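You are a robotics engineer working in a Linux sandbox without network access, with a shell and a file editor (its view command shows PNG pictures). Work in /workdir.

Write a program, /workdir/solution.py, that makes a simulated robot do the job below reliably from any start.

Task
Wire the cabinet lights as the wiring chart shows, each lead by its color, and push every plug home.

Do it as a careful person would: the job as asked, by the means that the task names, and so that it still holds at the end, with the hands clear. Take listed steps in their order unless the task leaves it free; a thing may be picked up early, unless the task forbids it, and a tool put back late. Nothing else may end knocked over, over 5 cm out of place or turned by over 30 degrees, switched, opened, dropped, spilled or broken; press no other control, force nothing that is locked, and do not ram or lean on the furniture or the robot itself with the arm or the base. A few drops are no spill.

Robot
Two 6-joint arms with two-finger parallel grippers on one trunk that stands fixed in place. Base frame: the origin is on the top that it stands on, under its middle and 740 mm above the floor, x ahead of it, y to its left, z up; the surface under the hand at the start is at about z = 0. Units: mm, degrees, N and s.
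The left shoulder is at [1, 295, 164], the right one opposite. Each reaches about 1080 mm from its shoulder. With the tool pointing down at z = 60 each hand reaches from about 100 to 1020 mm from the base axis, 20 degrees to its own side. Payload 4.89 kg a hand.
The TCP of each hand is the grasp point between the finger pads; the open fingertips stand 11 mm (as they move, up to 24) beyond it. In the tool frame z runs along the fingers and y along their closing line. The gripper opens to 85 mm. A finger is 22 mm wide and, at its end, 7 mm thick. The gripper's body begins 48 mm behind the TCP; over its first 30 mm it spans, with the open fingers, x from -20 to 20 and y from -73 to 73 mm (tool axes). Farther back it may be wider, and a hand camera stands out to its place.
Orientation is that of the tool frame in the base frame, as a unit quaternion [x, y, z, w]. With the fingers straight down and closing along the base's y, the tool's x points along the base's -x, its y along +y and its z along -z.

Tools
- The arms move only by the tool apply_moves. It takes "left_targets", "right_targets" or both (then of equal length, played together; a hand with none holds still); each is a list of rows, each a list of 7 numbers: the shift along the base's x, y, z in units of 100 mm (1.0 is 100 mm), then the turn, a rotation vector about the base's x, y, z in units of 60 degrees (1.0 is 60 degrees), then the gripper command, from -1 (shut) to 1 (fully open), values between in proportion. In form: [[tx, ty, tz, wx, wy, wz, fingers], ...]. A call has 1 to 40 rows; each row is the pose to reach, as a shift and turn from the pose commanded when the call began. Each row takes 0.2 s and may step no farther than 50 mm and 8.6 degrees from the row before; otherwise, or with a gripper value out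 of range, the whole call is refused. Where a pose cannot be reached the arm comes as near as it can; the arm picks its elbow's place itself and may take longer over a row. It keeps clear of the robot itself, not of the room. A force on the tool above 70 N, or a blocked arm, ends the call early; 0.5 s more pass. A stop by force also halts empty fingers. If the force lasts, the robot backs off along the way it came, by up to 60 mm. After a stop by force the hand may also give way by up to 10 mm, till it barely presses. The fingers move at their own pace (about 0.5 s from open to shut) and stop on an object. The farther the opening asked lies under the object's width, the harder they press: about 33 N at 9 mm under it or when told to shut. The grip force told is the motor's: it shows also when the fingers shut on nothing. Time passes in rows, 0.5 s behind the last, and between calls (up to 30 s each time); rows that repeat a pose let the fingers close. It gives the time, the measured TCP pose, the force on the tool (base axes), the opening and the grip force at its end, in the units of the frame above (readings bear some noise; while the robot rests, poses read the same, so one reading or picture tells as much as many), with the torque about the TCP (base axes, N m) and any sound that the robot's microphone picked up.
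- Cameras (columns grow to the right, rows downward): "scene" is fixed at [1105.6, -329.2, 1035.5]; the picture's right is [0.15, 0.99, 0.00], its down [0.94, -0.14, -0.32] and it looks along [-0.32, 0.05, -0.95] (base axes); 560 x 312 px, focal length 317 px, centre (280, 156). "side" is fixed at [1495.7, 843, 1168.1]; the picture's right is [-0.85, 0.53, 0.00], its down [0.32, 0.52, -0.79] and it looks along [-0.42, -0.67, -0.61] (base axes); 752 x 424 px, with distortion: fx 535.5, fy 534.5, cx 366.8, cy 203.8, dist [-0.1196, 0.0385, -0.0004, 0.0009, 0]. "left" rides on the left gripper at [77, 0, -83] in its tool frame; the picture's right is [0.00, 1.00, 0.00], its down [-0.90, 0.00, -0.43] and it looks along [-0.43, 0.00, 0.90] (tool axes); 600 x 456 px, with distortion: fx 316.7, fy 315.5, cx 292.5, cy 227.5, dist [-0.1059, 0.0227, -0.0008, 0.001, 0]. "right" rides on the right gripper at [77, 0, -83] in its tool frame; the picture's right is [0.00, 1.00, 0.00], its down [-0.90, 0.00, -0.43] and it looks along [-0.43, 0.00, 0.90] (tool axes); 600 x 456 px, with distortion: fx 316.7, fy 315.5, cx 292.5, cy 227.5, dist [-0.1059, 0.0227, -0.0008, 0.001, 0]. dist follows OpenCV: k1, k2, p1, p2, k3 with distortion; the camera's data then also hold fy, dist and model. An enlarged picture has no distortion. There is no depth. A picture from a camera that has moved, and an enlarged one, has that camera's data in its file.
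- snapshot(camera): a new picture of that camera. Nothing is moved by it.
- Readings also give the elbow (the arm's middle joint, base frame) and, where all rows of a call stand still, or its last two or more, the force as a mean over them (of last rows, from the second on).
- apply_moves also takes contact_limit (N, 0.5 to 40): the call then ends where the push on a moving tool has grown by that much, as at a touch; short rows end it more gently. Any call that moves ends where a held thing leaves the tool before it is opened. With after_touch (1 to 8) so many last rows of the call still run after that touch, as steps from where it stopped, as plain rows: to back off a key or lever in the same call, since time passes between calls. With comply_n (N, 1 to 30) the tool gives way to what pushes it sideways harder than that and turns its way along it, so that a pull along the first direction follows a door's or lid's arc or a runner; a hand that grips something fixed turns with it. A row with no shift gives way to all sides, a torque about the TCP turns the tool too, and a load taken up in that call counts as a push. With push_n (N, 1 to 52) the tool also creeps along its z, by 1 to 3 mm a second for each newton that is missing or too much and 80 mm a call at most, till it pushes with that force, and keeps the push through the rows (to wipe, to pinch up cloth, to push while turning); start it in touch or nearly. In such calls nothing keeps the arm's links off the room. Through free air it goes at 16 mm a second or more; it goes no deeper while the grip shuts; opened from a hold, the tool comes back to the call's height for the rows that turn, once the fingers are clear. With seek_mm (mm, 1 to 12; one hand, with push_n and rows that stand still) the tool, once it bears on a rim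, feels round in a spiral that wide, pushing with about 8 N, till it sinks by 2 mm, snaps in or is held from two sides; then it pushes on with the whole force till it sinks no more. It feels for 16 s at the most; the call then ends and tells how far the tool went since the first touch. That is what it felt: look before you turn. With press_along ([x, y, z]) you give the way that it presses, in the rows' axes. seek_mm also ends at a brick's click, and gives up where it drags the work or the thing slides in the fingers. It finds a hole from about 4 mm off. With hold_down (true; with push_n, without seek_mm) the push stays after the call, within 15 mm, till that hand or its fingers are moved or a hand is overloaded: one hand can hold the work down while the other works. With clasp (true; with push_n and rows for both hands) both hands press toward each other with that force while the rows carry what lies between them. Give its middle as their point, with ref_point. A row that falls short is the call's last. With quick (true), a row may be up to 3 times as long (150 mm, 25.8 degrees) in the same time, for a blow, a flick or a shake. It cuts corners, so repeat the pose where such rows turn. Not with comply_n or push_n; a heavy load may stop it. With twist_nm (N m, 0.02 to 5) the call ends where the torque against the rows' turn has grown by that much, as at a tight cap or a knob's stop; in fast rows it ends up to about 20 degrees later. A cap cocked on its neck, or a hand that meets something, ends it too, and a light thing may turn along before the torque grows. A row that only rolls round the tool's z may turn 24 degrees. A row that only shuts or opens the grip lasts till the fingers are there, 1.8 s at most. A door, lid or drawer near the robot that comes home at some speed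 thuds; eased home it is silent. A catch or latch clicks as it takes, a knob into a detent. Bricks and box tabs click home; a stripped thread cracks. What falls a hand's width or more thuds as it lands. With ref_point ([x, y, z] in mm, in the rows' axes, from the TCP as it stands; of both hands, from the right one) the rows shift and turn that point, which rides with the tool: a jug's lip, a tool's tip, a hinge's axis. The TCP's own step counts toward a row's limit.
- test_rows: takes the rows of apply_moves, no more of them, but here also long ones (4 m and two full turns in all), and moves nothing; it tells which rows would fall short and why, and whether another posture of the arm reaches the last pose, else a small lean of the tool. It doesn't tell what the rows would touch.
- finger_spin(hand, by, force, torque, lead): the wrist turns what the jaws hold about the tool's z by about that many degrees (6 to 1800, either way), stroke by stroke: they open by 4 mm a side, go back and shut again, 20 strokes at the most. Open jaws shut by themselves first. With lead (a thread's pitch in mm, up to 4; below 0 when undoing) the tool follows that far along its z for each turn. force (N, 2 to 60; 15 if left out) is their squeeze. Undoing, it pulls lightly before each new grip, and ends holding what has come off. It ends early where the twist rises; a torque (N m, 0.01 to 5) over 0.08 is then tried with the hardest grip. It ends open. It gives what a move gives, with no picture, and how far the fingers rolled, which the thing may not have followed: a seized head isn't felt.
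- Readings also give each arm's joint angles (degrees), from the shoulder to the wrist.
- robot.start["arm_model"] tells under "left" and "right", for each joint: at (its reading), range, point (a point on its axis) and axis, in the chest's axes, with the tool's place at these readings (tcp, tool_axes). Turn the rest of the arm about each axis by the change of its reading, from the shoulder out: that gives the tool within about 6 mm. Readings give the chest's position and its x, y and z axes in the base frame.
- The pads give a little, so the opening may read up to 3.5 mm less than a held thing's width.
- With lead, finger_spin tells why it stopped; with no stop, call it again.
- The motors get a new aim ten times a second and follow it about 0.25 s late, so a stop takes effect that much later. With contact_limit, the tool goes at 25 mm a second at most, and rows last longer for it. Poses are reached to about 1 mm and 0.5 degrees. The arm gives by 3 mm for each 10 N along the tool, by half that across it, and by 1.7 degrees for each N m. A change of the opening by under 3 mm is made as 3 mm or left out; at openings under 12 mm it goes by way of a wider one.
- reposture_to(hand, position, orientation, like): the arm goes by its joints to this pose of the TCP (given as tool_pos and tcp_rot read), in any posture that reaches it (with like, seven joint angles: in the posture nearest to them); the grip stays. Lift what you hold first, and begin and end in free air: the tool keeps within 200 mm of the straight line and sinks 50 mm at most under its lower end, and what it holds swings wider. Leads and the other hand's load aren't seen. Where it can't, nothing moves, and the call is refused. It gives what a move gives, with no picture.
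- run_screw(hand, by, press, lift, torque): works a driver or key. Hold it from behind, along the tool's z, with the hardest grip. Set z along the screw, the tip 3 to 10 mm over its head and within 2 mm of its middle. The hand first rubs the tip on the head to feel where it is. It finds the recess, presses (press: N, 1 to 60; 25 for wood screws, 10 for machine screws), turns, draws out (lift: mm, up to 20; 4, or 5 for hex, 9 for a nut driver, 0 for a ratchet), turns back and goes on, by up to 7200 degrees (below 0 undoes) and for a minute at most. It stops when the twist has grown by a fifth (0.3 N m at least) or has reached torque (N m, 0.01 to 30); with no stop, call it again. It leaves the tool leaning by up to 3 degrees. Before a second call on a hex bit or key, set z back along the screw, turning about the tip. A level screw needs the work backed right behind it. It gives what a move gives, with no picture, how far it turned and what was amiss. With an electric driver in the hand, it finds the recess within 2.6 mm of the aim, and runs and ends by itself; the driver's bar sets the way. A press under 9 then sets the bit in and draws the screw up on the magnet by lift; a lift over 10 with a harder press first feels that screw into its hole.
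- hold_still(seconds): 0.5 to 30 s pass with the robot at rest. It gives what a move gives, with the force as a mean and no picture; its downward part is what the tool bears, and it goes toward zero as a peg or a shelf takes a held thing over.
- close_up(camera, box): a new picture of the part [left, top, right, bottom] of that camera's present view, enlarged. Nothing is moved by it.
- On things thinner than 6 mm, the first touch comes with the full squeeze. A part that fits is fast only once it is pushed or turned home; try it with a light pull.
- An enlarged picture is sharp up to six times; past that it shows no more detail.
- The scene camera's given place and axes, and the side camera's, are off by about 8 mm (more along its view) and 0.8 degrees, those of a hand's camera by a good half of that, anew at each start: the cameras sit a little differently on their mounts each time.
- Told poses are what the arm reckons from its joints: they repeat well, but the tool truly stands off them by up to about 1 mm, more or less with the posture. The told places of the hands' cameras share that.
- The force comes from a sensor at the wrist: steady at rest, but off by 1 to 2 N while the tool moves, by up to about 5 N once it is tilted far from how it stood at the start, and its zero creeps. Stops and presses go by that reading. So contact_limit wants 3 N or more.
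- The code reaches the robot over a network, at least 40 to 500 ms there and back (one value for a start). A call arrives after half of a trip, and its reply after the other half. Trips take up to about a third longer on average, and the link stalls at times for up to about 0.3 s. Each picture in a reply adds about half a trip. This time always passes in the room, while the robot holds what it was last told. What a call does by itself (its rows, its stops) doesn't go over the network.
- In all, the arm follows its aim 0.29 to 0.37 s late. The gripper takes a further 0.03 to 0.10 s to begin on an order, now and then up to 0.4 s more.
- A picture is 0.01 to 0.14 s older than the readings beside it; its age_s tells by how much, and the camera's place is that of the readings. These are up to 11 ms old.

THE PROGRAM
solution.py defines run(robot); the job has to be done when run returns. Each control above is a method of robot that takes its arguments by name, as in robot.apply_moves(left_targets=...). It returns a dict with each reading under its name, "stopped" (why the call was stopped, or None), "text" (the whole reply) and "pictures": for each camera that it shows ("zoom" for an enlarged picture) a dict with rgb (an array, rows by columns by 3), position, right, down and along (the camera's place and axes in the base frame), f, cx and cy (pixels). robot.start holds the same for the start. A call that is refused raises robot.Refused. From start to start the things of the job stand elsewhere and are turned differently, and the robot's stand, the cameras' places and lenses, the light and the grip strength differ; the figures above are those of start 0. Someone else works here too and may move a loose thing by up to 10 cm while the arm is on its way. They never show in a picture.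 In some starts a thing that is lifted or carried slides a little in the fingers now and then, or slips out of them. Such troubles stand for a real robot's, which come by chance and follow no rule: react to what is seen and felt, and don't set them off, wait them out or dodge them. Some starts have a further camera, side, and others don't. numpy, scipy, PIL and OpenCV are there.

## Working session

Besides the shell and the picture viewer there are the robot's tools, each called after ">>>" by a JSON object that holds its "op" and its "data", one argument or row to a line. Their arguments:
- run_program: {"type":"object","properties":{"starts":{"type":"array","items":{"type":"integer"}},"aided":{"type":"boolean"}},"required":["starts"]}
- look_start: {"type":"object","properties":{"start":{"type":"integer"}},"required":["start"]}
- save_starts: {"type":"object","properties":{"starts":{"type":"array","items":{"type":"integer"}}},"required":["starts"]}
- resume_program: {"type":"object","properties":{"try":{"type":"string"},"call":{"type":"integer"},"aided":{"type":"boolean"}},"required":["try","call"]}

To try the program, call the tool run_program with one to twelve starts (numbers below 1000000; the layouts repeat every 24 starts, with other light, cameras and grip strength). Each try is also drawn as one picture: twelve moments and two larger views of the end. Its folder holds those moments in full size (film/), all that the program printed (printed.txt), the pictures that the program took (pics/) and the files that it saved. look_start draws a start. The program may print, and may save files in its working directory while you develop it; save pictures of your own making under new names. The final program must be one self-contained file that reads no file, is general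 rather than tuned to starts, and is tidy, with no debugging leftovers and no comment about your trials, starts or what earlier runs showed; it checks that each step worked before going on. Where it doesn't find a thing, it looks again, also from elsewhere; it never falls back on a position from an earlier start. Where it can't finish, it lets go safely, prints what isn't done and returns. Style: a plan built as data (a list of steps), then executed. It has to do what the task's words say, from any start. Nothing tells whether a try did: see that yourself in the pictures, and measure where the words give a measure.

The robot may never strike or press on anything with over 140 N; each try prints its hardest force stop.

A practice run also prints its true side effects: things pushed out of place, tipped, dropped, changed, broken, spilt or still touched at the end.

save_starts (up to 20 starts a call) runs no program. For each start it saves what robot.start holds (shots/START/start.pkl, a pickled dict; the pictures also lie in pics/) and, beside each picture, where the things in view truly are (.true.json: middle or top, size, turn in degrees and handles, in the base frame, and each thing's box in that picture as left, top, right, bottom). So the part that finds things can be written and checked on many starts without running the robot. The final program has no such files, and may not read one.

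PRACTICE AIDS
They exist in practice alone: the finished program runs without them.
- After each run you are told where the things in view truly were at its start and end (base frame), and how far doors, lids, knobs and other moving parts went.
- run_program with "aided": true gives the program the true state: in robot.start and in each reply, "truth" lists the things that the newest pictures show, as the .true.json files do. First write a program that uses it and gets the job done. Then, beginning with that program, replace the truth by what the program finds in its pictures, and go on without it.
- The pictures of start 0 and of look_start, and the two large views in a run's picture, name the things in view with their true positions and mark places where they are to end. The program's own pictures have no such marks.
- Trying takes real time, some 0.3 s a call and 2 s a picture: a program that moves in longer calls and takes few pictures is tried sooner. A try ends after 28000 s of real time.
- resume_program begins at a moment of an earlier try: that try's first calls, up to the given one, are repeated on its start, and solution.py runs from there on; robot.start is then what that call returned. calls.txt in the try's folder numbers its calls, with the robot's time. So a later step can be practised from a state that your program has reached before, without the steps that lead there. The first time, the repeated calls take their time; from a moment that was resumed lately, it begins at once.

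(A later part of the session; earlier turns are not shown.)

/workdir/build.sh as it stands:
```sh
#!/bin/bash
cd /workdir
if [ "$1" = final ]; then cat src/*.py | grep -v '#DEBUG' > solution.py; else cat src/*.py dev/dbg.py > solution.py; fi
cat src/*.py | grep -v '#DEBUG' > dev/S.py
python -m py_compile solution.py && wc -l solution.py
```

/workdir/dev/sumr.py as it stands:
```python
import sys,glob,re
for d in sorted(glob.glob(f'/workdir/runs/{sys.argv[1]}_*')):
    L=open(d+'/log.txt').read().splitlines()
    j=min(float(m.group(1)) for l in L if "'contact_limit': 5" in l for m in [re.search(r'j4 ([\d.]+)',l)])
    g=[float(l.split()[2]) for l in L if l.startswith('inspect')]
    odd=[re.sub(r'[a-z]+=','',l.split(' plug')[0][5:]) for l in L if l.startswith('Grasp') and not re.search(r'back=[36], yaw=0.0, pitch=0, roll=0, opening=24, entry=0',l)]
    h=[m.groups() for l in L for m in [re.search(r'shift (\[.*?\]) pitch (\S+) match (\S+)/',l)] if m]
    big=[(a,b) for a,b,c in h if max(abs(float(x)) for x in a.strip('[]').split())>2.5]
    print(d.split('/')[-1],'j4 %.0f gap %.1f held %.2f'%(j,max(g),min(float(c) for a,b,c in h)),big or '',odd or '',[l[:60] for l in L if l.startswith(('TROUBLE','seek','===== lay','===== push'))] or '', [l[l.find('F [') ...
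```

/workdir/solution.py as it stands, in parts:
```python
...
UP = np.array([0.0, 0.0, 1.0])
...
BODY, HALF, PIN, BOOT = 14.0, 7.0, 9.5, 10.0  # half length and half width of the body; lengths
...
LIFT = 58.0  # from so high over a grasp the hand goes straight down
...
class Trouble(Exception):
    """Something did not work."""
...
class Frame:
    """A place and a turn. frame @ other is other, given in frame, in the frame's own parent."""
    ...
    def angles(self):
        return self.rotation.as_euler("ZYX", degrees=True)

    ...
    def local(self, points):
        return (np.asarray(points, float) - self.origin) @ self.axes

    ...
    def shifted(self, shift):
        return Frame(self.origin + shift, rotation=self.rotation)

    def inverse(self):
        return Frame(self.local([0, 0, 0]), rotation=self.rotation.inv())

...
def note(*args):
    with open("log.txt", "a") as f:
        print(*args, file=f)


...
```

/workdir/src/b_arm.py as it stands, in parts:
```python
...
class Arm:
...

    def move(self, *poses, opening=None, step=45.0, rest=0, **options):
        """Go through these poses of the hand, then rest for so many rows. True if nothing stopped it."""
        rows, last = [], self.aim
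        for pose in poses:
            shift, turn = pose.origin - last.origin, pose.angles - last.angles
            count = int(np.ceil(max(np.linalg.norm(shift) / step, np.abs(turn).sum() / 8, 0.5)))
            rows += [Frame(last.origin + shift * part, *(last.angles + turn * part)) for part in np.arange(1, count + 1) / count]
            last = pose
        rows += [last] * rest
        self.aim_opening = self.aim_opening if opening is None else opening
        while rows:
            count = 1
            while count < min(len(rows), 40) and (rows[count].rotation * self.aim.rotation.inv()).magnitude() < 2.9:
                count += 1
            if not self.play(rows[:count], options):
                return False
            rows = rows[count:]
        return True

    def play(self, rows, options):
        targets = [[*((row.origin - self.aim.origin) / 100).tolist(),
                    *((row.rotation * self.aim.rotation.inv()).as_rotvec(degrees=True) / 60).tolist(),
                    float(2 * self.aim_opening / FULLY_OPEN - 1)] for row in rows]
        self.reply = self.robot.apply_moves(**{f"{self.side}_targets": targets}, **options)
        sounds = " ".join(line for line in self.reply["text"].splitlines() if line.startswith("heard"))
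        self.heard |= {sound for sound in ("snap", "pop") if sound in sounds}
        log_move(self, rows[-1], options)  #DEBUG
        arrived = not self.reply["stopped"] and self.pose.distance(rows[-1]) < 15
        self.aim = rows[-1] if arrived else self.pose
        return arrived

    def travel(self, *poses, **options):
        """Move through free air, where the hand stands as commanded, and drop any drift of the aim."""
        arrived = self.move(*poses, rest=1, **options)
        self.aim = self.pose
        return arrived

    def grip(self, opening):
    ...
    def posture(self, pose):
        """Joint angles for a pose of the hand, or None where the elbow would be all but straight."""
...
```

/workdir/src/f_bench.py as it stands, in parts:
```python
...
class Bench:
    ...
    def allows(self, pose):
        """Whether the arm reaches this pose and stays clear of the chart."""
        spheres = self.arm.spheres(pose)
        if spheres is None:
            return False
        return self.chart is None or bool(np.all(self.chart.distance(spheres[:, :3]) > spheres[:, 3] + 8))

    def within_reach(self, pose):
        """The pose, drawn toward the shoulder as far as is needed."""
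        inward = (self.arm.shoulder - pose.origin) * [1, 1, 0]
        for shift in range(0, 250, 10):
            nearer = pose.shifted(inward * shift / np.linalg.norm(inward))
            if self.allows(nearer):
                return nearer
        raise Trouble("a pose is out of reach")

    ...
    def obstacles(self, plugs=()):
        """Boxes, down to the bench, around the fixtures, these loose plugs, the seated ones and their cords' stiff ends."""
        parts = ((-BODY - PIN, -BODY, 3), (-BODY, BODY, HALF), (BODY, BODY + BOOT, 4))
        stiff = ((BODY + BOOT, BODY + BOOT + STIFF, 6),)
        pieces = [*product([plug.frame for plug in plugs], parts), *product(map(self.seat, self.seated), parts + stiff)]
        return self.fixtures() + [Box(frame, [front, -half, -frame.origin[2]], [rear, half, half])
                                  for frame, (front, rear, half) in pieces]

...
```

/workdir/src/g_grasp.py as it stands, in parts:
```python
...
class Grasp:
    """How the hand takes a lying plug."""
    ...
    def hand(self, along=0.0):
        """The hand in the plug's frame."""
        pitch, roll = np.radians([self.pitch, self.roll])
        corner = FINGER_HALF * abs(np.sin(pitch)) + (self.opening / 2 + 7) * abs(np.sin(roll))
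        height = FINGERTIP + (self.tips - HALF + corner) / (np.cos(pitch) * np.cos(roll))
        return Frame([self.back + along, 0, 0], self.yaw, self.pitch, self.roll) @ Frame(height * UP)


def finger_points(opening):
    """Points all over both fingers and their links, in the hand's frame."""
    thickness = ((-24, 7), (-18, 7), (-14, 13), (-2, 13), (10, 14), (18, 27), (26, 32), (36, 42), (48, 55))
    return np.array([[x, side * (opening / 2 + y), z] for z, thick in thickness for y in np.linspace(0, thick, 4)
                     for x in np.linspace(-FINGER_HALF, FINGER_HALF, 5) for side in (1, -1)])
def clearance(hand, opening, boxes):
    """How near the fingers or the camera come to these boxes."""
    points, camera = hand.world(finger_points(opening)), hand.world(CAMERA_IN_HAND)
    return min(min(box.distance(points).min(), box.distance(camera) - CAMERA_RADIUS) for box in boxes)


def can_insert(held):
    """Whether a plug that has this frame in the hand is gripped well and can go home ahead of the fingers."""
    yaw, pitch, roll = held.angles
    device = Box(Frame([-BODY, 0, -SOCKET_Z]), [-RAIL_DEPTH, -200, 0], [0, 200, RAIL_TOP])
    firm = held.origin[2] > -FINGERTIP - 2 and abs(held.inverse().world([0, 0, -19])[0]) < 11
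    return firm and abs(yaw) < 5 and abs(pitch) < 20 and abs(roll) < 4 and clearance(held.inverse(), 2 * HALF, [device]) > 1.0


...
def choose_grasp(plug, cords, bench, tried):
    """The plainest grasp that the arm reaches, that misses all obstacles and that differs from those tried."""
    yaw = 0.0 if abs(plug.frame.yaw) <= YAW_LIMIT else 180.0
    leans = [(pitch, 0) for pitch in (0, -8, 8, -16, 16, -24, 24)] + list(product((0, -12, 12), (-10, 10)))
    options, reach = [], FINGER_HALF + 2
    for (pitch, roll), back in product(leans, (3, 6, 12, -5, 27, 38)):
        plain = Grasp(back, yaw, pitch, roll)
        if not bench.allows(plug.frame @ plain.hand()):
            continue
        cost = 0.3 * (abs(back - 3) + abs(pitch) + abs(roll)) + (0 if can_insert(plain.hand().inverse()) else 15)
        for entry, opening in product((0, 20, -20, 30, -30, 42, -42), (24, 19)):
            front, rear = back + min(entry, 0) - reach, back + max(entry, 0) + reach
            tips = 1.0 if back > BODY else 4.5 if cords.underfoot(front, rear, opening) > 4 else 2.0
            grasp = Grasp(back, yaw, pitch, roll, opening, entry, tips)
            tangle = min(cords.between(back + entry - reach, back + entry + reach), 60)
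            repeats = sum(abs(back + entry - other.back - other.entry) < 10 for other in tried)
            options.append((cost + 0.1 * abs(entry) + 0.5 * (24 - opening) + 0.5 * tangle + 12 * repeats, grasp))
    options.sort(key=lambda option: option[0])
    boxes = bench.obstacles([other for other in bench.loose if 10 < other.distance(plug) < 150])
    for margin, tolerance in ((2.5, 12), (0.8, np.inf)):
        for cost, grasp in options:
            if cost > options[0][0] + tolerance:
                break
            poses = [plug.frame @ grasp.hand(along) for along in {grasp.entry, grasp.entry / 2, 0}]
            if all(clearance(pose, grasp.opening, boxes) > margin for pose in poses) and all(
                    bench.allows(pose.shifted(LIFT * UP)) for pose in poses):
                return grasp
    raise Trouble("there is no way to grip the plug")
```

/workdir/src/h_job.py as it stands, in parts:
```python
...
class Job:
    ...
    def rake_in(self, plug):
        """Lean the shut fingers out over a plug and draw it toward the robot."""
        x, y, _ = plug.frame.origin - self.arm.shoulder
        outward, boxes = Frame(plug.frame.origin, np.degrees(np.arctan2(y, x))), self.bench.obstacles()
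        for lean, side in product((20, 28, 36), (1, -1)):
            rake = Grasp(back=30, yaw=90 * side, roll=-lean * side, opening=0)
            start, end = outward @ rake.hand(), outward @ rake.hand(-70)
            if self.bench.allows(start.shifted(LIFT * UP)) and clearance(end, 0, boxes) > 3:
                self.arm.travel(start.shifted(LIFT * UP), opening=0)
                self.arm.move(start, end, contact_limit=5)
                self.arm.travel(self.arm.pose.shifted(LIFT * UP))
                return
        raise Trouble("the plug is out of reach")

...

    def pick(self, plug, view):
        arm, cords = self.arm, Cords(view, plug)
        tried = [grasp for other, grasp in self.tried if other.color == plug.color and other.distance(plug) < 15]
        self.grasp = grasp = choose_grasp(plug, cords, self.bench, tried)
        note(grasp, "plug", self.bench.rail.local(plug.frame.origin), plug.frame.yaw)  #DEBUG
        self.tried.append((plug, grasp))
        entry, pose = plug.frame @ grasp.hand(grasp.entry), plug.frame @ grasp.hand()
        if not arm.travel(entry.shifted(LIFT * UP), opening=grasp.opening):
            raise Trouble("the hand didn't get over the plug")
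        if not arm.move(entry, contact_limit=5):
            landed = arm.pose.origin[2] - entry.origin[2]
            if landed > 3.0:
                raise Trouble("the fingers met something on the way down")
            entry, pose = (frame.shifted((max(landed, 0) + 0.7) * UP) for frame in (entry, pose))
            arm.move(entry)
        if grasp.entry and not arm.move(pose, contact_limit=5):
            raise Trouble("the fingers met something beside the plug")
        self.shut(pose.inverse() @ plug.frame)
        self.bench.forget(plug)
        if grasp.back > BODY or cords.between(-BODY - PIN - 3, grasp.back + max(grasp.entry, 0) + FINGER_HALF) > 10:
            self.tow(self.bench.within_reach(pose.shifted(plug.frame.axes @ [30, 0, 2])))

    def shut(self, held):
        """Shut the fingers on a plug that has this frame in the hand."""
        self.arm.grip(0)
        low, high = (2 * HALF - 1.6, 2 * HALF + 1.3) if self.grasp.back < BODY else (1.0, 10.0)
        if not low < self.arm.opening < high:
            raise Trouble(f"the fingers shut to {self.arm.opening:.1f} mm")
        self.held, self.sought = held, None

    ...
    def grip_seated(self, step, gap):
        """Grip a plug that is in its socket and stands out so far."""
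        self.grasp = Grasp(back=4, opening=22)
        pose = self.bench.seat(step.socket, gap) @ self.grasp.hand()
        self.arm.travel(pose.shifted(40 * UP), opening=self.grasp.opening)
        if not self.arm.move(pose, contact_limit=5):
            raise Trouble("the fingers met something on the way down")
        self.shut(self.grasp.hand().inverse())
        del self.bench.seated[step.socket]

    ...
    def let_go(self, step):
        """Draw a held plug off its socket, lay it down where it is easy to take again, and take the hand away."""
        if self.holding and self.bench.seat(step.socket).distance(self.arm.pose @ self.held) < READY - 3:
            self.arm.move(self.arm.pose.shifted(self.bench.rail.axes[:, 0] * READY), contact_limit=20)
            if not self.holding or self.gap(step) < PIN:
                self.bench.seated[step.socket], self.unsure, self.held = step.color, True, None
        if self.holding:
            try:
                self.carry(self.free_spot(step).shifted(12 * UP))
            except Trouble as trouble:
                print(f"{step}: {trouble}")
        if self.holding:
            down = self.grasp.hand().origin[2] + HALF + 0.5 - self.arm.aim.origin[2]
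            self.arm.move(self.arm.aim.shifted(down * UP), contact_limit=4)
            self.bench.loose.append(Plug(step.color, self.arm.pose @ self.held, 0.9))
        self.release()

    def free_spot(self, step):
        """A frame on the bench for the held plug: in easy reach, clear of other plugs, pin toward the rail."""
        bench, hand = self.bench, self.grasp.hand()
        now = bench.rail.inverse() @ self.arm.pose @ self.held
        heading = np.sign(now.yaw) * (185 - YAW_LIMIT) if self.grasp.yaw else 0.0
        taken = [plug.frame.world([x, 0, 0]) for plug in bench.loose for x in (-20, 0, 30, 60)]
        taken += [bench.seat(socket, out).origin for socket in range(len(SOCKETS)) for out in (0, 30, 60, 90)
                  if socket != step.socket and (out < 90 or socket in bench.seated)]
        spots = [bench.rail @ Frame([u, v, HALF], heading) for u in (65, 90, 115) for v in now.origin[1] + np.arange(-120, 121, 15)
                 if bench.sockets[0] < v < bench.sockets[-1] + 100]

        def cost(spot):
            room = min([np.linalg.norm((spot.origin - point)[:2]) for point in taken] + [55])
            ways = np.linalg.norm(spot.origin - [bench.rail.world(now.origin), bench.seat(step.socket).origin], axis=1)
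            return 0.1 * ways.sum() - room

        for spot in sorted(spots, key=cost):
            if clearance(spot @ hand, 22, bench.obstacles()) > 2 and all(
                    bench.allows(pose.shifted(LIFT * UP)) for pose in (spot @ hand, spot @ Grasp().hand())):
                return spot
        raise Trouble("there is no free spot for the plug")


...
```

```bash
cd /workdir && ./build.sh; n=$(grep -n "===== wire green lead into PANTRY" runs/025_start47/log.txt | head -1 | cut -d: -f1); tail -n +$n runs/025_start47/log.txt | grep -v "picture call" | sed -E 's/ e\[[^]]*\]\/-?[0-9]+//g; s/ err \[[^]]*\]//' | cut -c1-170 | head -90; grep -E "FAULT" -A12 runs/025_start46/log.txt | sed -E 's/ e\[[^]]*\]\/-?[0-9]+//g; s/ err \[[^]]*\]//' | cut -c1-170
```

```text
1309 solution.py
===== wire green lead into PANTRY
  #107 t 248.7 r pos [842.9 -30.7 134. ] [-38.9  -0.3  -0. ] F [-1.  -0.2  0.3] open 85.3 j4 28.1   
  plugs: g[139. 328.]/-74 m0.87
  #109 t 252.4 r pos [ 913.3 -193.9  113.8] [-74.2   0.6   0.2] F [-0.9 -0.1 -0.3] open 85.3 j4 26.5   
  plugs: g[139. 329.]/-73 m0.95
FAULT out of reach [138.6  328.86   7.  ] -73.35438635135507
TROUBLE there is no way to grip the plug
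  #111 t 256.6 r pos [ 913. -194.  115.] [-74.    0.5   0.2] F [-0.5 -0.2 -0.6] open 85.3 j4 26.5   
===== make_room green lead into PANTRY
  #112 t 258.3 r pos [ 920.8 -185.4  127.3] [-45.6  -0.8  -2. ] F [-0.7  0.  -0.5] open 0.0 j4 9.2   STOP stopped in row 6 (right hand): the arm was blocked (forearm on s
  #113 t 259.4 r pos [ 922.3 -185.3  138.5] [-42.4  -1.6  -1.7] F [-0.8  0.4  0. ] open 0.0 j4 7.5 {'contact_limit': 5}  STOP stopped in row 3 (right hand): the arm was b
  #114 t 260.3 r pos [ 920.7 -186.1  163.1] [-42.5  -2.3  -1.1] F [-0.6  0.2 -0.5] open 0.0 j4 1.9   
===== wire green lead into PANTRY
  #115 t 262.2 r pos [ 912.5 -193.6  128. ] [-73.2   0.6  -0.3] F [-0.7 -0.2 -0.5] open 85.3 j4 23.3   
  plugs: g[139. 329.]/-73 m0.95
FAULT out of reach [138.65 328.94   7.  ] -73.34130760968375
TROUBLE there is no way to grip the plug
  #117 t 266.4 r pos [ 912.5 -193.6  127.9] [-73.2   0.6  -0.3] F [-0.8 -0.2 -0.1] open 85.3 j4 23.3   
===== make_room green lead into PANTRY
  #118 t 268.8 r pos [ 918.  -187.4  151.6] [-45.3  -1.1  -1.8] F [-1.3 -0.4  0.2] open 0.0 j4 3.1   STOP stopped in row 6 (right hand): the arm was blocked (forearm on s
  #119 t 270.3 r pos [ 919.4 -184.5  148.9] [-31.4  -1.7  -2.7] F [-0.5  0.2 -0.1] open 0.0 j4 2.2 {'contact_limit': 5}  
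  #120 t 271.2 r pos [ 917.1 -184.7  156. ] [-31.4  -1.6  -2.7] F [-0.1  0.4 -0.4] open 0.0 j4 1.5   
===== wire green lead into PANTRY
  #121 t 273.4 r pos [ 913.4 -193.   126.1] [-73.3   0.2  -0.3] F [-0.9  0.6 -0.1] open 85.3 j4 22.9   
  plugs: g[139. 329.]/-73 m0.95
FAULT out of reach [138.83 328.9    7.  ] -73.29634040194212
TROUBLE there is no way to grip the plug
  #123 t 277.2 r pos [ 913.4 -193.   126.1] [-73.2   0.2  -0.3] F [-0.7  0.5 -0.4] open 85.3 j4 22.9   
===== make_room green lead into PANTRY
  #124 t 279.6 r pos [ 915.8 -188.   146.6] [-48.4  -0.5  -1.8] F [-0.8  0.  -0.8] open 0.0 j4 9.0   STOP stopped in row 6 (right hand): the arm was blocked (forearm on s
  #125 t 282.0 r pos [ 915.8 -183.3  163. ] [-32.1  -1.9  -2.4] F [-0.9  0.3  0.3] open 0.0 j4 2.5 {'contact_limit': 5}  STOP stopped in row 4 (right hand): the arm was b
  #126 t 282.9 r pos [ 914.2 -183.7  174.1] [-32.1  -2.1  -2.3] F [-1.   0.1 -1. ] open 0.0 j4 1.3   
===== wire green lead into PANTRY
  #127 t 285.0 r pos [ 913.3 -193.9  131.5] [-73.2   0.2  -0.1] F [-0.7  0.1  0. ] open 85.3 j4 22.4   
  plugs: g[139. 329.]/-73 m0.95
FAULT out of reach [138.85 328.84   7.  ] -73.46744793715432
TROUBLE there is no way to grip the plug
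  #129 t 288.6 r pos [ 913.3 -193.8  131.5] [-73.1   0.2  -0.1] F [-0.7  0.2 -0.2] open 85.3 j4 22.3   
===== make_room green lead into PANTRY
  #130 t 291.1 r pos [ 918.5 -189.1  155.4] [-48.1  -1.   -1.3] F [-0.7 -0.3 -1. ] open 0.0 j4 4.2   STOP stopped in row 6 (right hand): the arm was blocked (forearm on s
  #131 t 292.6 r pos [ 919.6 -186.8  153. ] [-37.6  -1.6  -2. ] F [-1.   0.6 -0.4] open 0.0 j4 3.0 {'contact_limit': 5}  
  #132 t 293.6 r pos [ 917.5 -187.1  162.1] [-37.7  -1.6  -1.9] F [-0.9  0.  -1.3] open 0.0 j4 1.1   
===== wire green lead into PANTRY
  #133 t 295.5 r pos [ 912.8 -193.2  126.8] [-73.2   0.1  -0.5] F [-0.5 -0.4  0. ] open 85.3 j4 22.7   
  plugs: g[139. 329.]/-73 m0.95
Grasp(back=3, yaw=0.0, pitch=0, roll=10, opening=24, entry=0, tips=2.0) plug [138.72 328.69   7.  ] -73.45672054629982
  #135 t 300.5 r pos [ 926.4 -150.    87.2] [-73.5   0.4  10.1] F [-1.1 -0.7 -0.3] open 23.9 j4 39.1   
  #136 t 303.6 r pos [ 927.5 -151.1   28.5] [-73.5  -0.    9.9] F [-1.  -0.6 -0.4] open 23.9 j4 42.1 {'contact_limit': 5}  
  #137 t 304.7 r pos [ 927.5 -150.9   29.4] [-73.5  -0.    9.9] F [-1.3 -0.5  1.4] open 14.7 j4 42.0   
TROUBLE the plug has to be gripped anew, in a better place
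  #138 t 311.3 r pos [ 909.6 -151.8   40.9] [ 0.2 -0.1  9.9] F [ 0. -1.  0.] open 14.5 j4 35.9 {'contact_limit': 7}  
  #139 t 312.4 r pos [ 909.5 -151.7   29.6] [ 0.2 -0.1  9.9] F [-0.6 -1.   1.2] open 14.5 j4 36.6 {'contact_limit': 4}  
  #140 t 314.0 r pos [ 909.6 -151.9   28.8] [ 0.2 -0.1  9.9] F [ 0.1 -0.6  0.1] open 22.5 j4 36.7   
  #141 t 315.5 r pos [ 909.9 -151.6  114.6] [ 0.2 -0.1  9.9] F [-0.6 -0.8 -0.5] open 22.1 j4 28.7   
  #142 t 318.4 r pos [ 893.7 -524.1  117.2] [ 0.1 -0.2  0.5] F [-0.7  0.  -0.6] open 85.3 j4 45.1   
inspect 0 -0.88 -0.6 0.93
inspect 1 0.03 0.39 0.88
inspect 2 -0.01 0.91 0.9
inspect 3 -0.74 1.35 0.94
inspect 4 -0.68 1.89 0.97
  #144 t 321.4 r pos [ 893.5 -233.9  117.2] [-0.   0.3 -0.3] F [-0.5 -0.7  0. ] open 85.3 j4 39.0   
inspect 5 -1.08 -0.88 0.96
inspect 6 -0.2 -0.19 0.88
===== wire green lead into PANTRY
  #146 t 324.1 r pos [ 901.  -163.4  134.3] [ 0.  -0.2 -0.2] F [-0.6 -0.1 -0.3] open 85.3 j4 25.3   
  plugs: g[121. 335.]/-62 m0.93
Grasp(back=3, yaw=0.0, pitch=0, roll=10, opening=24, entry=0, tips=2.0) plug [120.92 335.02   7.  ] -61.678841588209345
  #148 t 329.7 r pos [ 909.2 -143.7   86.5] [-61.7   0.1  10.5] F [-1.1 -0.4 -1.1] open 23.5 j4 45.2   
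  #149 t 332.7 r pos [ 910.3 -144.8   29. ] [-61.7  -0.1   9.8] F [-0.9 -0.5 -1.1] open 23.5 j4 47.1 {'contact_limit': 5}  
  #150 t 333.9 r pos [ 910.3 -144.8   29.5] [-61.7  -0.2   9.7] F [-0.7 -0.7  0.4] open 14.7 j4 47.1   
TROUBLE the plug has to be gripped anew, in a better place
  #151 t 340.0 r pos [ 909.4 -144.8   41.3] [ 0.3 -0.1  9.9] F [-0.7 -0.8 -0.7] open 14.7 j4 35.3 {'contact_limit': 7}  
  #152 t 341.2 r pos [ 909.3 -144.7   29.7] [ 0.3 -0.1  9.9] F [-1.2 -0.3  0.8] open 14.7 j4 36.0 {'contact_limit': 4}  
  #153 t 342.8 r pos [ 909.5 -144.9   29.2] [ 0.3 -0.1  9.9] F [-0.7 -0.7  0.7] open 22.1 j4 36.0   
  #154 t 344.3 r pos [ 909.9 -144.8  114.9] [ 0.3 -0.1  9.9] F [-0.5  0.1 -0.6] open 21.6 j4 27.8   
===== wire green lead into PANTRY
  #155 t 345.7 r pos [ 900.6 -155.   134.9] [ 0.5 -0.2  0.1] F [-0.5  0.2 -1. ] open 85.3 j4 24.2   
  plugs: g[115. 337.]/-58 m0.94
Grasp(back=3, yaw=0.0, pitch=0, roll=10, opening=24, entry=20, tips=2.0) plug [115.32 336.88   7.  ] -58.35677505276533
  #157 t 351.0 r pos [ 914.9 -159.7   86.8] [-58.4   0.1   9.9] F [-0.8 -0.3 -0.9] open 24.4 j4 43.7   
  #158 t 354.1 r pos [ 915.4 -159.9   29.3] [-58.3   0.1   9.8] F [-0.2 -0.9 -0.5] open 24.4 j4 46.8 {'contact_limit': 5}  
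  #159 t 355.6 r pos [ 904.9 -142.9   29.1] [-58.4  -0.    9.9] F [ 0.2 -0.4 -1.4] open 24.4 j4 48.6 {'contact_limit': 5}  
  #160 t 356.7 r pos [ 904.8 -142.8   29.6] [-58.4   0.1   9.9] F [-0.6 -0.3  0.4] open 14.5 j4 48.6   
TROUBLE the plug has to be gripped anew, in a better place
  #161 t 362.9 r pos [ 909.2 -142.4   41. ] [-0.1  0.4  9.8] F [-0.5 -1.  -0.8] open 14.5 j4 34.4 {'contact_limit': 7}  
  #162 t 364.1 r pos [ 909.2 -142.7   29.6] [-0.1  0.2  9.8] F [-1.  -0.8  0.7] open 14.5 j4 35.2 {'contact_limit': 4}  
  #163 t 365.2 r pos [ 909.2 -142.8   29.5] [-0.1  0.2  9.8] F [-0.8 -0.9 -0.3] open 22.5 j4 35.2   
  #164 t 366.7 r pos [ 909.5 -142.7  114.8] [-0.1  0.2  9.8] F [-0.7 -0.2 -0.5] open 22.5 j4 26.9   
===== wire green lead into PANTRY
  #165 t 368.1 r pos [ 900.1 -154.2  134.5] [-0.1 -0.2  0.1] F [-0.9 -0.7 -0.7] open 85.3 j4 24.4   
FAULT out of reach [138.54  91.7    7.  ] -37.03757901250391
TROUBLE there is no way to grip the plug
  #83 t 172.5 r pos [ 813.6 -458.1  134. ] [-35.9   0.   -0.3] F [-0.2 -0.1  0.5] open 84.7 j4 68.1   
===== make_room yellow lead into RANGE
  #84 t 177.2 r pos [ 802.6 -433.6   84.4] [ 88.8  -0.1 -20.2] F [1.4 0.  1.3] open 0.0 j4 93.0   
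  #85 t 183.0 r pos [ 731.9 -431.9   27. ] [ 89.2  -0.3 -19.9] F [ 1.6 -0.1  1. ] open 0.0 j4 107.6 {'contact_limit': 5}  
  #86 t 184.3 r pos [ 731.6 -431.9   85.2] [ 89.2  -0.3 -19.9] F [1.4 0.  0.5] open 0.0 j4 105.8   
===== wire yellow lead into RANGE
  #87 t 189.0 r pos [ 812.3 -458.9  134.1] [-36.8  -0.2   0.5] F [ 0.  -0.2  0.2] open 85.0 j4 68.9   
  picture call 88 snapshot
  plugs: y[67. 91.]/-27 m0.92
  #89 t 193.4 r pos [ 745.3 -452.2  113.9] [-27.3  -0.1  -0.4] F [0.5 0.  0.7] open 85.0 j4 84.5   
  picture call 90 snapshot
```

View /workdir/runs/025_start47/film.png

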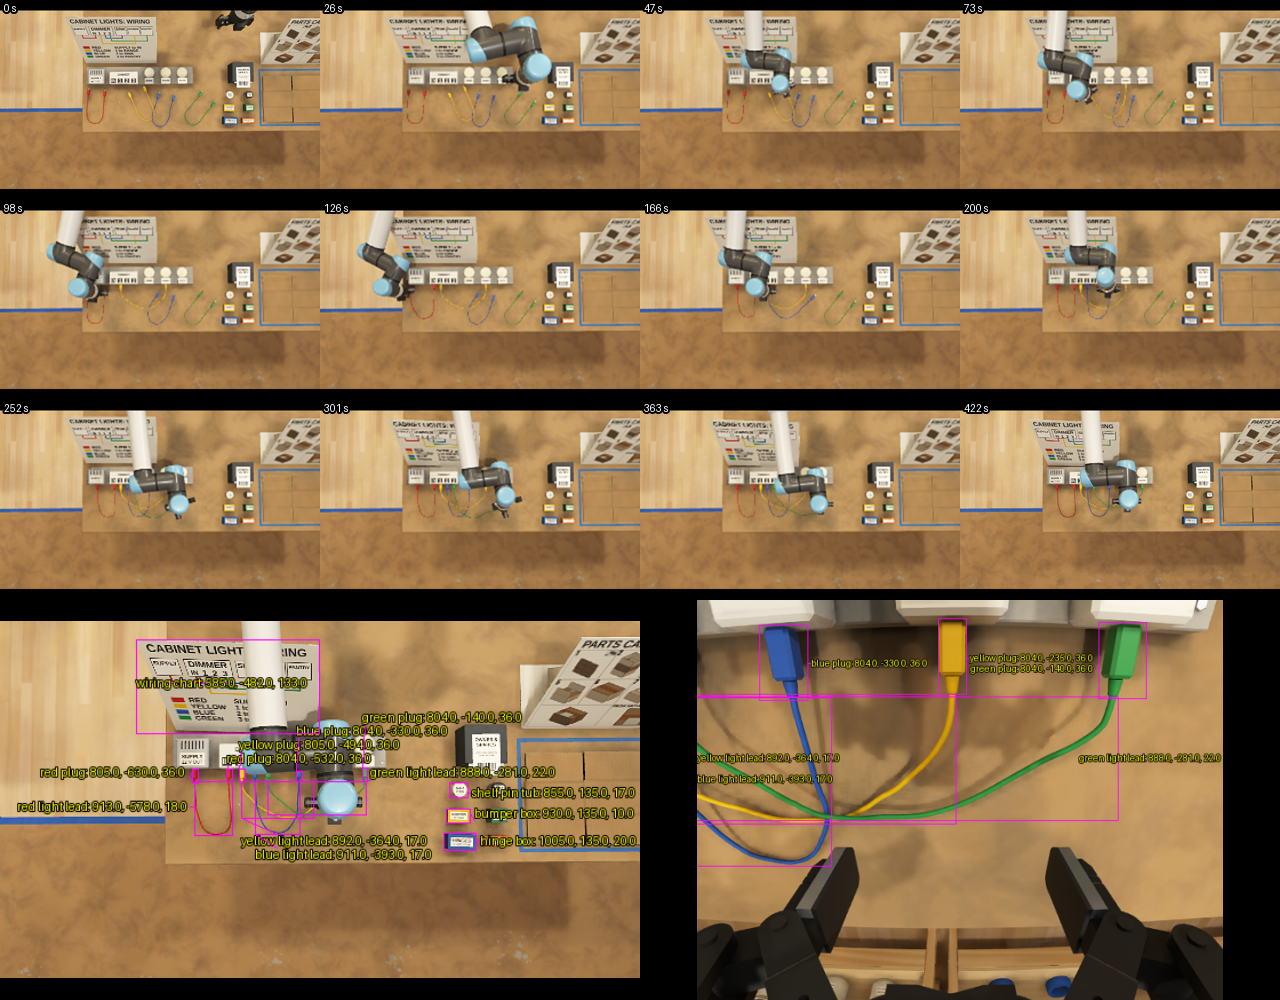

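```bash
cd /workdir && grep -h "blocked" runs/025_start47/log.txt | head -1 | cut -c120-; grep -h -i "blocked" runs/025_start47/*.txt | grep -v "^  #" | head -2 | cut -c1-300; for s in 021_start220 021_start223 022_start229 022_start231; do grep -B5 TROUBLE runs/$s/log.txt | grep Grasp | cut -c1-140; done; grep -l "blocked" runs/*/log.txt; grep -h "j4 " runs/02[0-3]*/log.txt | sed -E 's/.*j4 ([0-9.]+).*/\1/' | sort -n | head -3; grep -h -A3 "^Grasp" runs/02[12]*/log.txt | grep -oE "open 1[2-5]\.[0-9]" | sort | uniq -c | tr '\n' ' '
```

```text
9.2   STOP stopped in row 6 (right hand): the arm was blocked (forearm on something outside); the commanded pose is now t
Grasp(back=3, yaw=0.0, pitch=0, roll=10, opening=24, entry=0, tips=4.5) plug [195.71 242.12   7.  ] -78.37845710802934
Grasp(back=-5, yaw=0.0, pitch=-8, roll=0, opening=24, entry=0, tips=2.0) plug [ 50.93 269.46   7.  ] -42.28883291188485
Grasp(back=6, yaw=0.0, pitch=0, roll=-10, opening=19, entry=0, tips=2.0) plug [ 85.7  256.14   7.  ] -55.11840573770041
Grasp(back=27, yaw=0.0, pitch=0, roll=0, opening=19, entry=0, tips=1.0) plug [-66.93 418.64   7.  ] 17.52686038141505
runs/025_start47/log.txt
21.5
21.5
21.7
     38 open 13.9      68 open 14.0      76 open 14.1       2 open 14.4       2 open 14.7 
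```

```bash
cd /workdir && grep -n "step=" src/*.py; python - <<'E'
p='src/b_arm.py'; s=open(p).read()
a=s.index('    def move(self'); b=s.index('    def play(')
s=s[:a]+'''    def rows(self, poses):
        """The straight ways through these poses, cut into steps that a call takes."""
        rows, last = [], self.aim
        for pose in poses:
            shift, turn = pose.origin - last.origin, pose.angles - last.angles
            count = int(np.ceil(max(np.linalg.norm(shift) / 45, np.abs(turn).sum() / 8, 0.5) - 1e-6))
            rows += [Frame(last.origin + shift * k / count, *(last.angles + turn * k / count)) for k in range(1, count + 1)]
            last = pose
        return rows

    def move(self, *poses, opening=None, rest=0, **options):
        """Go through these poses of the hand, then rest for so many rows. True if nothing stopped it."""
        rows = self.rows(poses) + [poses[-1] if poses else self.aim] * rest
        self.aim_opening = self.aim_opening if opening is None else opening
        while rows:
            count = 1
            while count < min(len(rows), 40) and (rows[count].rotation * self.aim.rotation.inv()).magnitude() < 2.9:
                count += 1
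            if not self.play(rows[:count], options):
                return False
            rows = rows[count:]
        return True

'''+s[b:]
s=s.replace('''        """Move through free air, where the hand stands as commanded, and drop any drift of the aim."""
        arrived = self.move(*poses, rest=1, **options)
        self.aim = self.pose
        return arrived
''','''        """Move through free air, never stretching the arm straight, and drop any drift of the aim."""
        rows = [next((near for near in self.drawn_in(row) if self.posture(near) is not None), row) for row in self.rows(poses)]
        arrived = self.move(*rows, rest=1, **options)
        self.aim = self.pose
        return arrived

    def drawn_in(self, pose):
        """The pose, and then poses ever nearer to the shoulder."""
        inward = (self.shoulder - pose.origin) * [1, 1, 0]
        return (pose.shifted(inward * shift / np.linalg.norm(inward)) for shift in range(0, 250, 10))
''')
open(p,'w').write(s)

p='src/f_bench.py'; s=open(p).read()
s=s.replace('''        inward = (self.arm.shoulder - pose.origin) * [1, 1, 0]
        for shift in range(0, 250, 10):
            nearer = pose.shifted(inward * shift / np.linalg.norm(inward))
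            if self.allows(nearer):
''','''        for nearer in self.arm.drawn_in(pose):
            if self.allows(nearer):
''')
open(p,'w').write(s)

p='src/g_grasp.py'; s=open(p).read()
s=s.replace('''@ Frame(height * UP)
''','''@ Frame(height * UP)

    def held(self):
        """The plug in the hand's frame, once the pads have set it square."""
        plug = self.hand().inverse()
        return Frame(plug.origin, self.yaw, plug.angles[1])
''')
s=s.replace("can_insert(plain.hand().inverse())","can_insert(plain.held())")
s=s.replace("    yaw, pitch, roll = held.angles\n","    yaw, pitch, _ = held.angles\n").replace(" and abs(roll) < 4 and"," and")
open(p,'w').write(s)

p='src/h_job.py'; s=open(p).read()
s=s.replace("        self.shut(pose.inverse() @ plug.frame)\n","        self.shut(Frame(pose.local(plug.frame.origin), rotation=grasp.held().rotation))\n")
s=s.replace("self.shut(self.grasp.hand().inverse())","self.shut(self.grasp.held())")
s=s.replace("down = self.grasp.hand().origin[2] + HALF + 0.5 - self.arm.aim.origin[2]","down = self.held.inverse().origin[2] + HALF + 0.5 - self.arm.aim.origin[2]")
s=s.replace("bench, hand = self.bench, self.grasp.hand()","bench, hand = self.bench, self.held.inverse()")
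s=s.replace('''            if clearance(spot @ hand, 22, bench.obstacles()) > 2 and all(
                    bench.allows(pose.shifted(LIFT * UP)) for pose in (spot @ hand, spot @ Grasp().hand())):
''','''            poses = (spot @ hand, spot @ Grasp().hand(along=30))
            if clearance(poses[0], 22, bench.obstacles()) > 2 and all(bench.allows(pose.shifted(LIFT * UP)) for pose in poses):
''')
s=s.replace('''                self.arm.travel(start.shifted(LIFT * UP), opening=0)
                self.arm.move(start, end, contact_limit=5)
                self.arm.travel(self.arm.pose.shifted(LIFT * UP))
                return
''','''                self.hover(start, opening=0)
                self.arm.move(start, end, contact_limit=5)
                self.arm.travel(self.arm.pose.shifted(LIFT * UP))
                return
''')
s=s.replace('''        if not arm.travel(entry.shifted(LIFT * UP), opening=grasp.opening):
            raise Trouble("the hand didn't get over the plug")
''','''        self.hover(entry, grasp.opening)
''')
s=s.replace('''        self.arm.travel(pose.shifted(40 * UP), opening=self.grasp.opening)
''','''        self.hover(pose, self.grasp.opening)
''')
s=s.replace('''    def pick(self, plug, view):''','''    def hover(self, pose, opening):
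        if not self.arm.travel(pose.shifted(LIFT * UP), opening=opening):
            raise Trouble("the hand didn't get over the plug")

    def pick(self, plug, view):''')
open(p,'w').write(s)
E
./build.sh; cat > dev/rake.py <<'E'

_choose, RAKED = choose_grasp, []


def choose_grasp(plug, cords, bench, tried):
    u = bench.rail.local(plug.frame.origin)[0]
    if u > 125 and abs(plug.frame.yaw) > 55 and len(RAKED) < 2:
        RAKED.append(1)
        note("FAULT out of reach", bench.rail.local(plug.frame.origin), plug.frame.yaw)
        raise Trouble("there is no way to grip the plug")
    return _choose(plug, cords, bench, tried)
E
cat dev/rake.py >> solution.py
```

```text
src/b_arm.py:26:    def move(self, *poses, opening=None, step=45.0, rest=0, **options):
1325 solution.py
```

>>> {"op": "run_program", "data": {
  "starts": [47,220],
  "aided": true
}}

```text
start 47: the program ran to its end; ended at 305 s after 132 calls; force stops 0; side effects: none; picture: runs/026_start47/film.png
truly, at the start (base frame, mm): red light lead middle [947.0, -653.0, 3.0]; red plug middle [833.0, -691.0, 7.0], turned 85.0 degrees; red plug middle [842.0, -595.0, 7.0], turned 85.0 degrees; yellow light lead middle [935.0, -359.0, 4.0]; yellow plug middle [852.0, -446.0, 7.0], turned 113.0 degrees; yellow plug middle [815.0, -358.0, 7.0], turned 113.0 degrees; blue light lead middle [969.0, -262.0, 4.0]; blue plug middle [857.0, -277.0, 7.0], turned 71.0 degrees; blue plug middle [869.0, -188.0, 7.0], turned 72.0 degrees; green light lead middle [964.0, -61.0, 3.0]; green plug middle [848.0, -30.0, 7.0], turned 51.0 degrees; green plug middle [908.0, 45.0, 7.0], turned 51.0 degrees; wiring chart middle [567.0, -496.0, 133.0], turned 90.0 degrees; contents label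 middle [760.0, 195.0, 75.0], turned 90.0 degrees; label feeder middle [734.0, 195.0, 38.0], turned 90.0 degrees; shelf pin tub middle [855.0, 135.0, 17.0], turned 90.0 degrees
truly, at the end (base frame, mm): red light lead middle [913.0, -579.0, 18.0]; red plug middle [805.0, -630.0, 36.0], turned 90.0 degrees; red plug middle [805.0, -532.0, 36.0], turned 90.0 degrees; yellow light lead middle [892.0, -364.0, 18.0]; yellow plug middle [805.0, -494.0, 36.0], turned 90.0 degrees; yellow plug middle [804.0, -235.0, 36.0], turned 90.0 degrees; blue light lead middle [911.0, -393.0, 18.0]; blue plug middle [805.0, -456.0, 36.0], turned 90.0 degrees; blue plug middle [804.0, -330.0, 36.0], turned 90.0 degrees; green light lead middle [888.0, -280.0, 22.0]; green plug middle [805.0, -418.0, 35.0], turned 90.0 degrees; green plug middle [804.0, -140.0, 36.0], turned 90.0 degrees; shelf pin tub middle [855.0, 135.0, 17.0], turned 90.0 degrees; bumper box middle [930.0, 135.0, 10.0], turned 88.0 degrees; hinge box middle [1005.0, 135.0, 20.0], turned 88.0 degrees; wiring chart middle [567.0, -496.0, 133.0], turned 90.0 degrees
Plan: yellow lead into RANGE; yellow lead into 1; red lead into IN; red lead into SUPPLY; blue lead into 2; blue lead into SINK; green lead into 3; green lead into PANTRY
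green lead into PANTRY: there is no way to grip the plug
All plugs are home.
time 304.4 calls 132

start 220: the program ran to its end; ended at 313 s after 135 calls; force stops 0; side effects: none; picture: runs/026_start220/film.png
truly, at the start (base frame, mm): red light lead middle [925.0, -532.0, 3.0]; red plug middle [819.0, -589.0, 7.0], turned 95.0 degrees; red plug middle [812.0, -493.0, 7.0], turned 95.0 degrees; yellow light lead middle [930.0, -348.0, 4.0]; yellow plug middle [830.0, -414.0, 7.0], turned 97.0 degrees; yellow plug middle [814.0, -318.0, 7.0], turned 101.0 degrees; blue light lead middle [1039.0, -299.0, -2.0]; blue plug middle [919.0, -322.0, 7.0], turned 79.0 degrees; blue plug middle [945.0, -226.0, 7.0], turned 74.0 degrees; green light lead middle [885.0, -22.0, 3.0]; green plug middle [802.0, -109.0, 7.0], turned 112.0 degrees; green plug middle [765.0, -20.0, 7.0], turned 113.0 degrees; wiring chart middle [515.0, -407.0, 133.0], turned 89.0 degrees; contents label middle [710.0, 195.0, 75.0], turned 90.0 degrees; label feeder middle [684.0, 195.0, 38.0], turned 90.0 degrees; shelf pin tub middle [805.0, 135.0, 17.0], turned 90.0 degrees
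truly, at the end (base frame, mm): red light lead middle [863.0, -582.0, 18.0]; red plug middle [755.0, -630.0, 36.0], turned 90.0 degrees; red plug middle [754.0, -532.0, 36.0], turned 90.0 degrees; yellow light lead middle [843.0, -363.0, 19.0]; yellow plug middle [755.0, -493.0, 36.0], turned 91.0 degrees; yellow plug middle [754.0, -235.0, 36.0], turned 90.0 degrees; blue light lead middle [861.0, -395.0, 16.0]; blue plug middle [755.0, -456.0, 36.0], turned 90.0 degrees; blue plug middle [754.0, -330.0, 36.0], turned 90.0 degrees; green light lead middle [838.0, -280.0, 22.0]; green plug middle [755.0, -418.0, 36.0], turned 90.0 degrees; green plug middle [754.0, -140.0, 36.0], turned 90.0 degrees; wiring chart middle [515.0, -407.0, 133.0], turned 89.0 degrees; shelf pin tub middle [805.0, 135.0, 17.0], turned 90.0 degrees; bumper box middle [880.0, 135.0, 10.0], turned 88.0 degrees; hinge box middle [955.0, 135.0, 20.0], turned 88.0 degrees
Plan: red lead into SUPPLY; red lead into IN; yellow lead into RANGE; yellow lead into 1; blue lead into 2; blue lead into SINK; green lead into 3; green lead into PANTRY
blue lead into SINK: there is no way to grip the plug
blue lead into SINK: there is no way to grip the plug
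All plugs are home.
time 312.6 calls 135
```

```bash
cd /workdir && ./build.sh; for s in 47 220; do n=$(grep -n "FAULT" runs/026_start$s/log.txt | head -1 | cut -d: -f1); tail -n +$n runs/026_start$s/log.txt | grep -v "picture call" | sed -E 's/ e\[[^]]*\]\/-?[0-9]+//g; s/ err \[[^]]*\]//' | cut -c1-150 | head -32; echo; done; python dev/sumr.py 026
```

```text
1325 solution.py
FAULT out of reach [136.48 329.02   7.  ] -73.2495604158986
TROUBLE there is no way to grip the plug
  #109 t 253.2 r pos [ 911.8 -194.2  115.4] [-73.6   0.4  -0.3] F [-1.1  0.2  0. ] open 85.3 j4 26.0   
===== make_room green lead into PANTRY
  #110 t 258.8 r pos [ 944.6 -145.6   88. ] [ 86.5  -0.2 -17.7] F [-1.1 -0.5 -1.7] open 0.0 j4 42.4   
  #111 t 260.4 r pos [ 948.8 -139.3   84.8] [107.6  -0.3 -20.2] F [-0.9 -0.4 -1.1] open 0.0 j4 45.8   
  #112 t 266.2 r pos [ 883.1 -160.    26.6] [107.6   0.1 -19.6] F [-0.8 -0.6 -1.2] open 0.0 j4 67.8 {'contact_limit': 5}  
  #113 t 267.6 r pos [ 883.2 -160.    84.9] [107.6   0.1 -19.5] F [-0.8 -0.4 -1.9] open 0.0 j4 65.8   
===== wire green lead into PANTRY
  #114 t 273.0 r pos [ 898.4 -192.4  128.1] [-52.7  -0.   -1.9] F [-0.7  0.  -0.6] open 85.3 j4 27.3   
  #115 t 274.5 r pos [ 911.1 -194.1  133.1] [-73.4   0.1   0.1] F [-0.7  0.  -0.4] open 85.3 j4 24.3   
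  plugs: g[ 86. 293.]/-51 m0.93
  #117 t 278.2 r pos [ 904.2 -213.9  114.7] [-50.7   0.2   0.2] F [-1.   0.1 -0.2] open 85.3 j4 33.2   
  plugs: g[ 86. 294.]/-51 m0.93
Grasp(back=3, yaw=0.0, pitch=0, roll=0, opening=24, entry=0, tips=2.0) plug [ 86.49 293.68   7.  ] -51.38864557138245
  #119 t 281.0 r pos [ 880.1 -183.3   84.4] [-51.3  -0.5  -0. ] F [-0.5 -0.5 -0.4] open 23.9 j4 43.4   
  #120 t 284.1 r pos [ 880.  -183.4   25.3] [-51.3   0.2  -0.1] F [-1.  -0.4  0.1] open 23.9 j4 46.5 {'contact_limit': 5}  
  #121 t 285.2 r pos [ 880.  -183.4   25.4] [-51.3   0.2  -0.1] F [-0.8 -0.2  0.3] open 14.1 j4 46.5   
  #122 t 291.5 r pos [ 838.8 -140.6   54.7] [-0.1  0.2 -0. ] F [-0.4 -0.7 -0.5] open 14.1 j4 53.5 {'contact_limit': 7}  
  held: nominal [ -3.  -0. -19.] shift [-0.09 -1.11  0.  ] pitch 0.0 match 0.949/0.950 true [-0.72 -0.41  0.28]
  #124 t 293.9 r pos [ 813.5 -139.4   54.5] [-0.2 -0.3  0. ] F [ 7.8  0.3 -3.3] open 14.1 j4 61.0 {'contact_limit': 28}  
  #125 t 295.0 r pos [ 807.8 -139.4   54.4] [-0.2 -0.8 -0.1] F [19.  -0.6 -4.3] open 14.1 j4 63.1 {'contact_limit': 35} heard: snap 
pressed 6 -0.49 {'snap'}
  #126 t 296.0 r pos [ 808.1 -139.4   54.1] [-0.1 -0.1 -0.2] F [ 4.1 -2.4 -1.7] open 14.1 j4 62.2   
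  #127 t 297.5 r pos [ 808.  -139.4   54.1] [-0.1 -0.2 -0.2] F [-0.7 -0.3 -0.4] open 22.1 j4 62.2   
  #128 t 298.8 r pos [ 807.5 -139.4  114.7] [-0.1 -0.2 -0.2] F [-1.  -0.3 -0.7] open 22.1 j4 58.5   
  #129 t 301.6 r pos [ 893.9 -523.8  116.8] [0. 0. 0.] F [-0.9  0.1 -0.2] open 85.3 j4 45.0   
inspect 0 -0.84 -0.73 0.92
inspect 1 -0.28 -0.2 0.88
inspect 2 -0.25 0.38 0.9
inspect 3 -0.67 0.77 0.94
inspect 4 -0.51 0.34 0.96

FAULT out of reach [195.68 242.04   7.  ] -78.41333668088329
TROUBLE there is no way to grip the plug
  #84 t 187.0 r pos [ 917.9 -251.4  133.9] [-14.7   0.1  -0.2] F [ 0.  -1.1  0.9] open 85.1 j4 27.5   
===== make_room blue lead into SINK
  #85 t 191.7 r pos [ 959.8 -227.7   85.2] [102.2  -0.1 -19.7] F [-0.3  0.   0.7] open 0.0 j4 49.4   
  #86 t 197.6 r pos [ 890.9 -243.6   26.6] [102.2   0.  -20.3] F [0.3 0.  0.6] open 0.0 j4 71.9 {'contact_limit': 5}  
  #87 t 199.1 r pos [ 890.7 -243.6   84.1] [102.2  -0.  -20.4] F [-0.7 -0.7  0.5] open 0.0 j4 70.2   
===== wire blue lead into SINK
  #88 t 204.6 r pos [ 921.6 -274.6  128.9] [-57.9   0.1  -2.3] F [-0.3 -0.4  0.4] open 85.1 j4 23.0   
  #89 t 206.2 r pos [ 925.9 -277.9  134.6] [-78.6   0.2   0.1] F [-0.1 -0.4 -0.1] open 85.1 j4 26.1   
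  plugs: b[136. 220.]/-56 m0.92
  #91 t 210.7 r pos [ 900.1 -289.6  114. ] [-56.1  -0.3  -0.2] F [ 0.4 -1.1  0.4] open 85.1 j4 41.5   
  plugs: b[136. 220.]/-57 m0.95
FAULT out of reach [136.09 220.46   7.  ] -57.22038201154789
TROUBLE there is no way to grip the plug
  #93 t 215.9 r pos [ 901.1 -289.3  114.8] [-56.2  -0.3  -0.2] F [ 0.2 -1.1  0.5] open 85.1 j4 41.0   
===== make_room blue lead into SINK
===== wire blue lead into SINK
  #94 t 217.1 r pos [ 900.  -290.6  134. ] [-57.2   0.1   0.1] F [-0.1 -0.3 -0.5] open 85.1 j4 39.5   
  plugs: b[136. 221.]/-57 m0.94
Grasp(back=3, yaw=0.0, pitch=0, roll=0, opening=24, entry=0, tips=2.0) plug [136.18 220.55   7.  ] -57.11108938979552
  #96 t 221.6 r pos [ 879.4 -256.5   84.3] [-57.2   0.1   0.1] F [-0.1 -0.5  0.5] open 24.3 j4 49.4   
  #97 t 224.8 r pos [ 879.5 -257.5   26.2] [-56.7  -0.3  -0.2] F [-0.4 -1.1  0.6] open 24.3 j4 52.6 {'contact_limit': 5}  
  #98 t 226.0 r pos [ 879.5 -257.4   26.1] [-56.7  -0.3  -0.2] F [-0.5 -0.7  0.6] open 14.1 j4 52.6   
  #99 t 234.3 r pos [ 788.2 -330.9   54.7] [ 0.2 -0.2 -0.1] F [ 0.  -1.  -0.4] open 14.1 j4 78.2 {'contact_limit': 7}  
  held: nominal [ -3.  -0. -19.] shift [-0.09 -0.45 -0.  ] pitch 0.0 match 0.953/0.958 true [-1.28 -0.05  0.32]
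  #101 t 237.0 r pos [ 764.8 -330.3   54.4] [ 0.1 -0.3 -0. ] F [ 6.   0.  -1.4] open 14.1 j4 83.3 {'contact_limit': 28}  
  #102 t 238.2 r pos [ 758.  -330.    54.8] [ 0.2 -1.  -0.1] F [19.4  0.3 -5. ] open 14.1 j4 85.3 {'contact_limit': 35} heard: snap 
pressed 6 -0.38 {'snap'}
  #103 t 239.2 r pos [ 758.4 -330.    54.5] [ 0.2  0.  -0.1] F [ 1.1 -0.4 -0.9] open 14.1 j4 84.3   
  #104 t 241.1 r pos [ 758.6 -329.8   55.5] [ 0.2  0.  -0.1] F [-0.2 -0.5  0.2] open 21.6 j4 84.2   
  #105 t 242.5 r pos [ 759.1 -329.8  115. ] [ 0.2  0.  -0.1] F [-0.1 -1.1 -0.1] open 21.6 j4 80.7   

026_start220 j4 53 gap 0.1 held 0.90  ['(3, 0.0, 0, 0, 24, -20, 4.5)'] ['TROUBLE there is no way to grip the plug', 'TROUBLE there is no way to grip the plug'] 
026_start47 j4 36 gap -0.1 held 0.88  ['(3, 0.0, 8, 0, 24, 0, 2.0)', '(3, 0.0, -8, 0, 24, 0, 2.0)'] ['TROUBLE there is no way to grip the plug'] 
```

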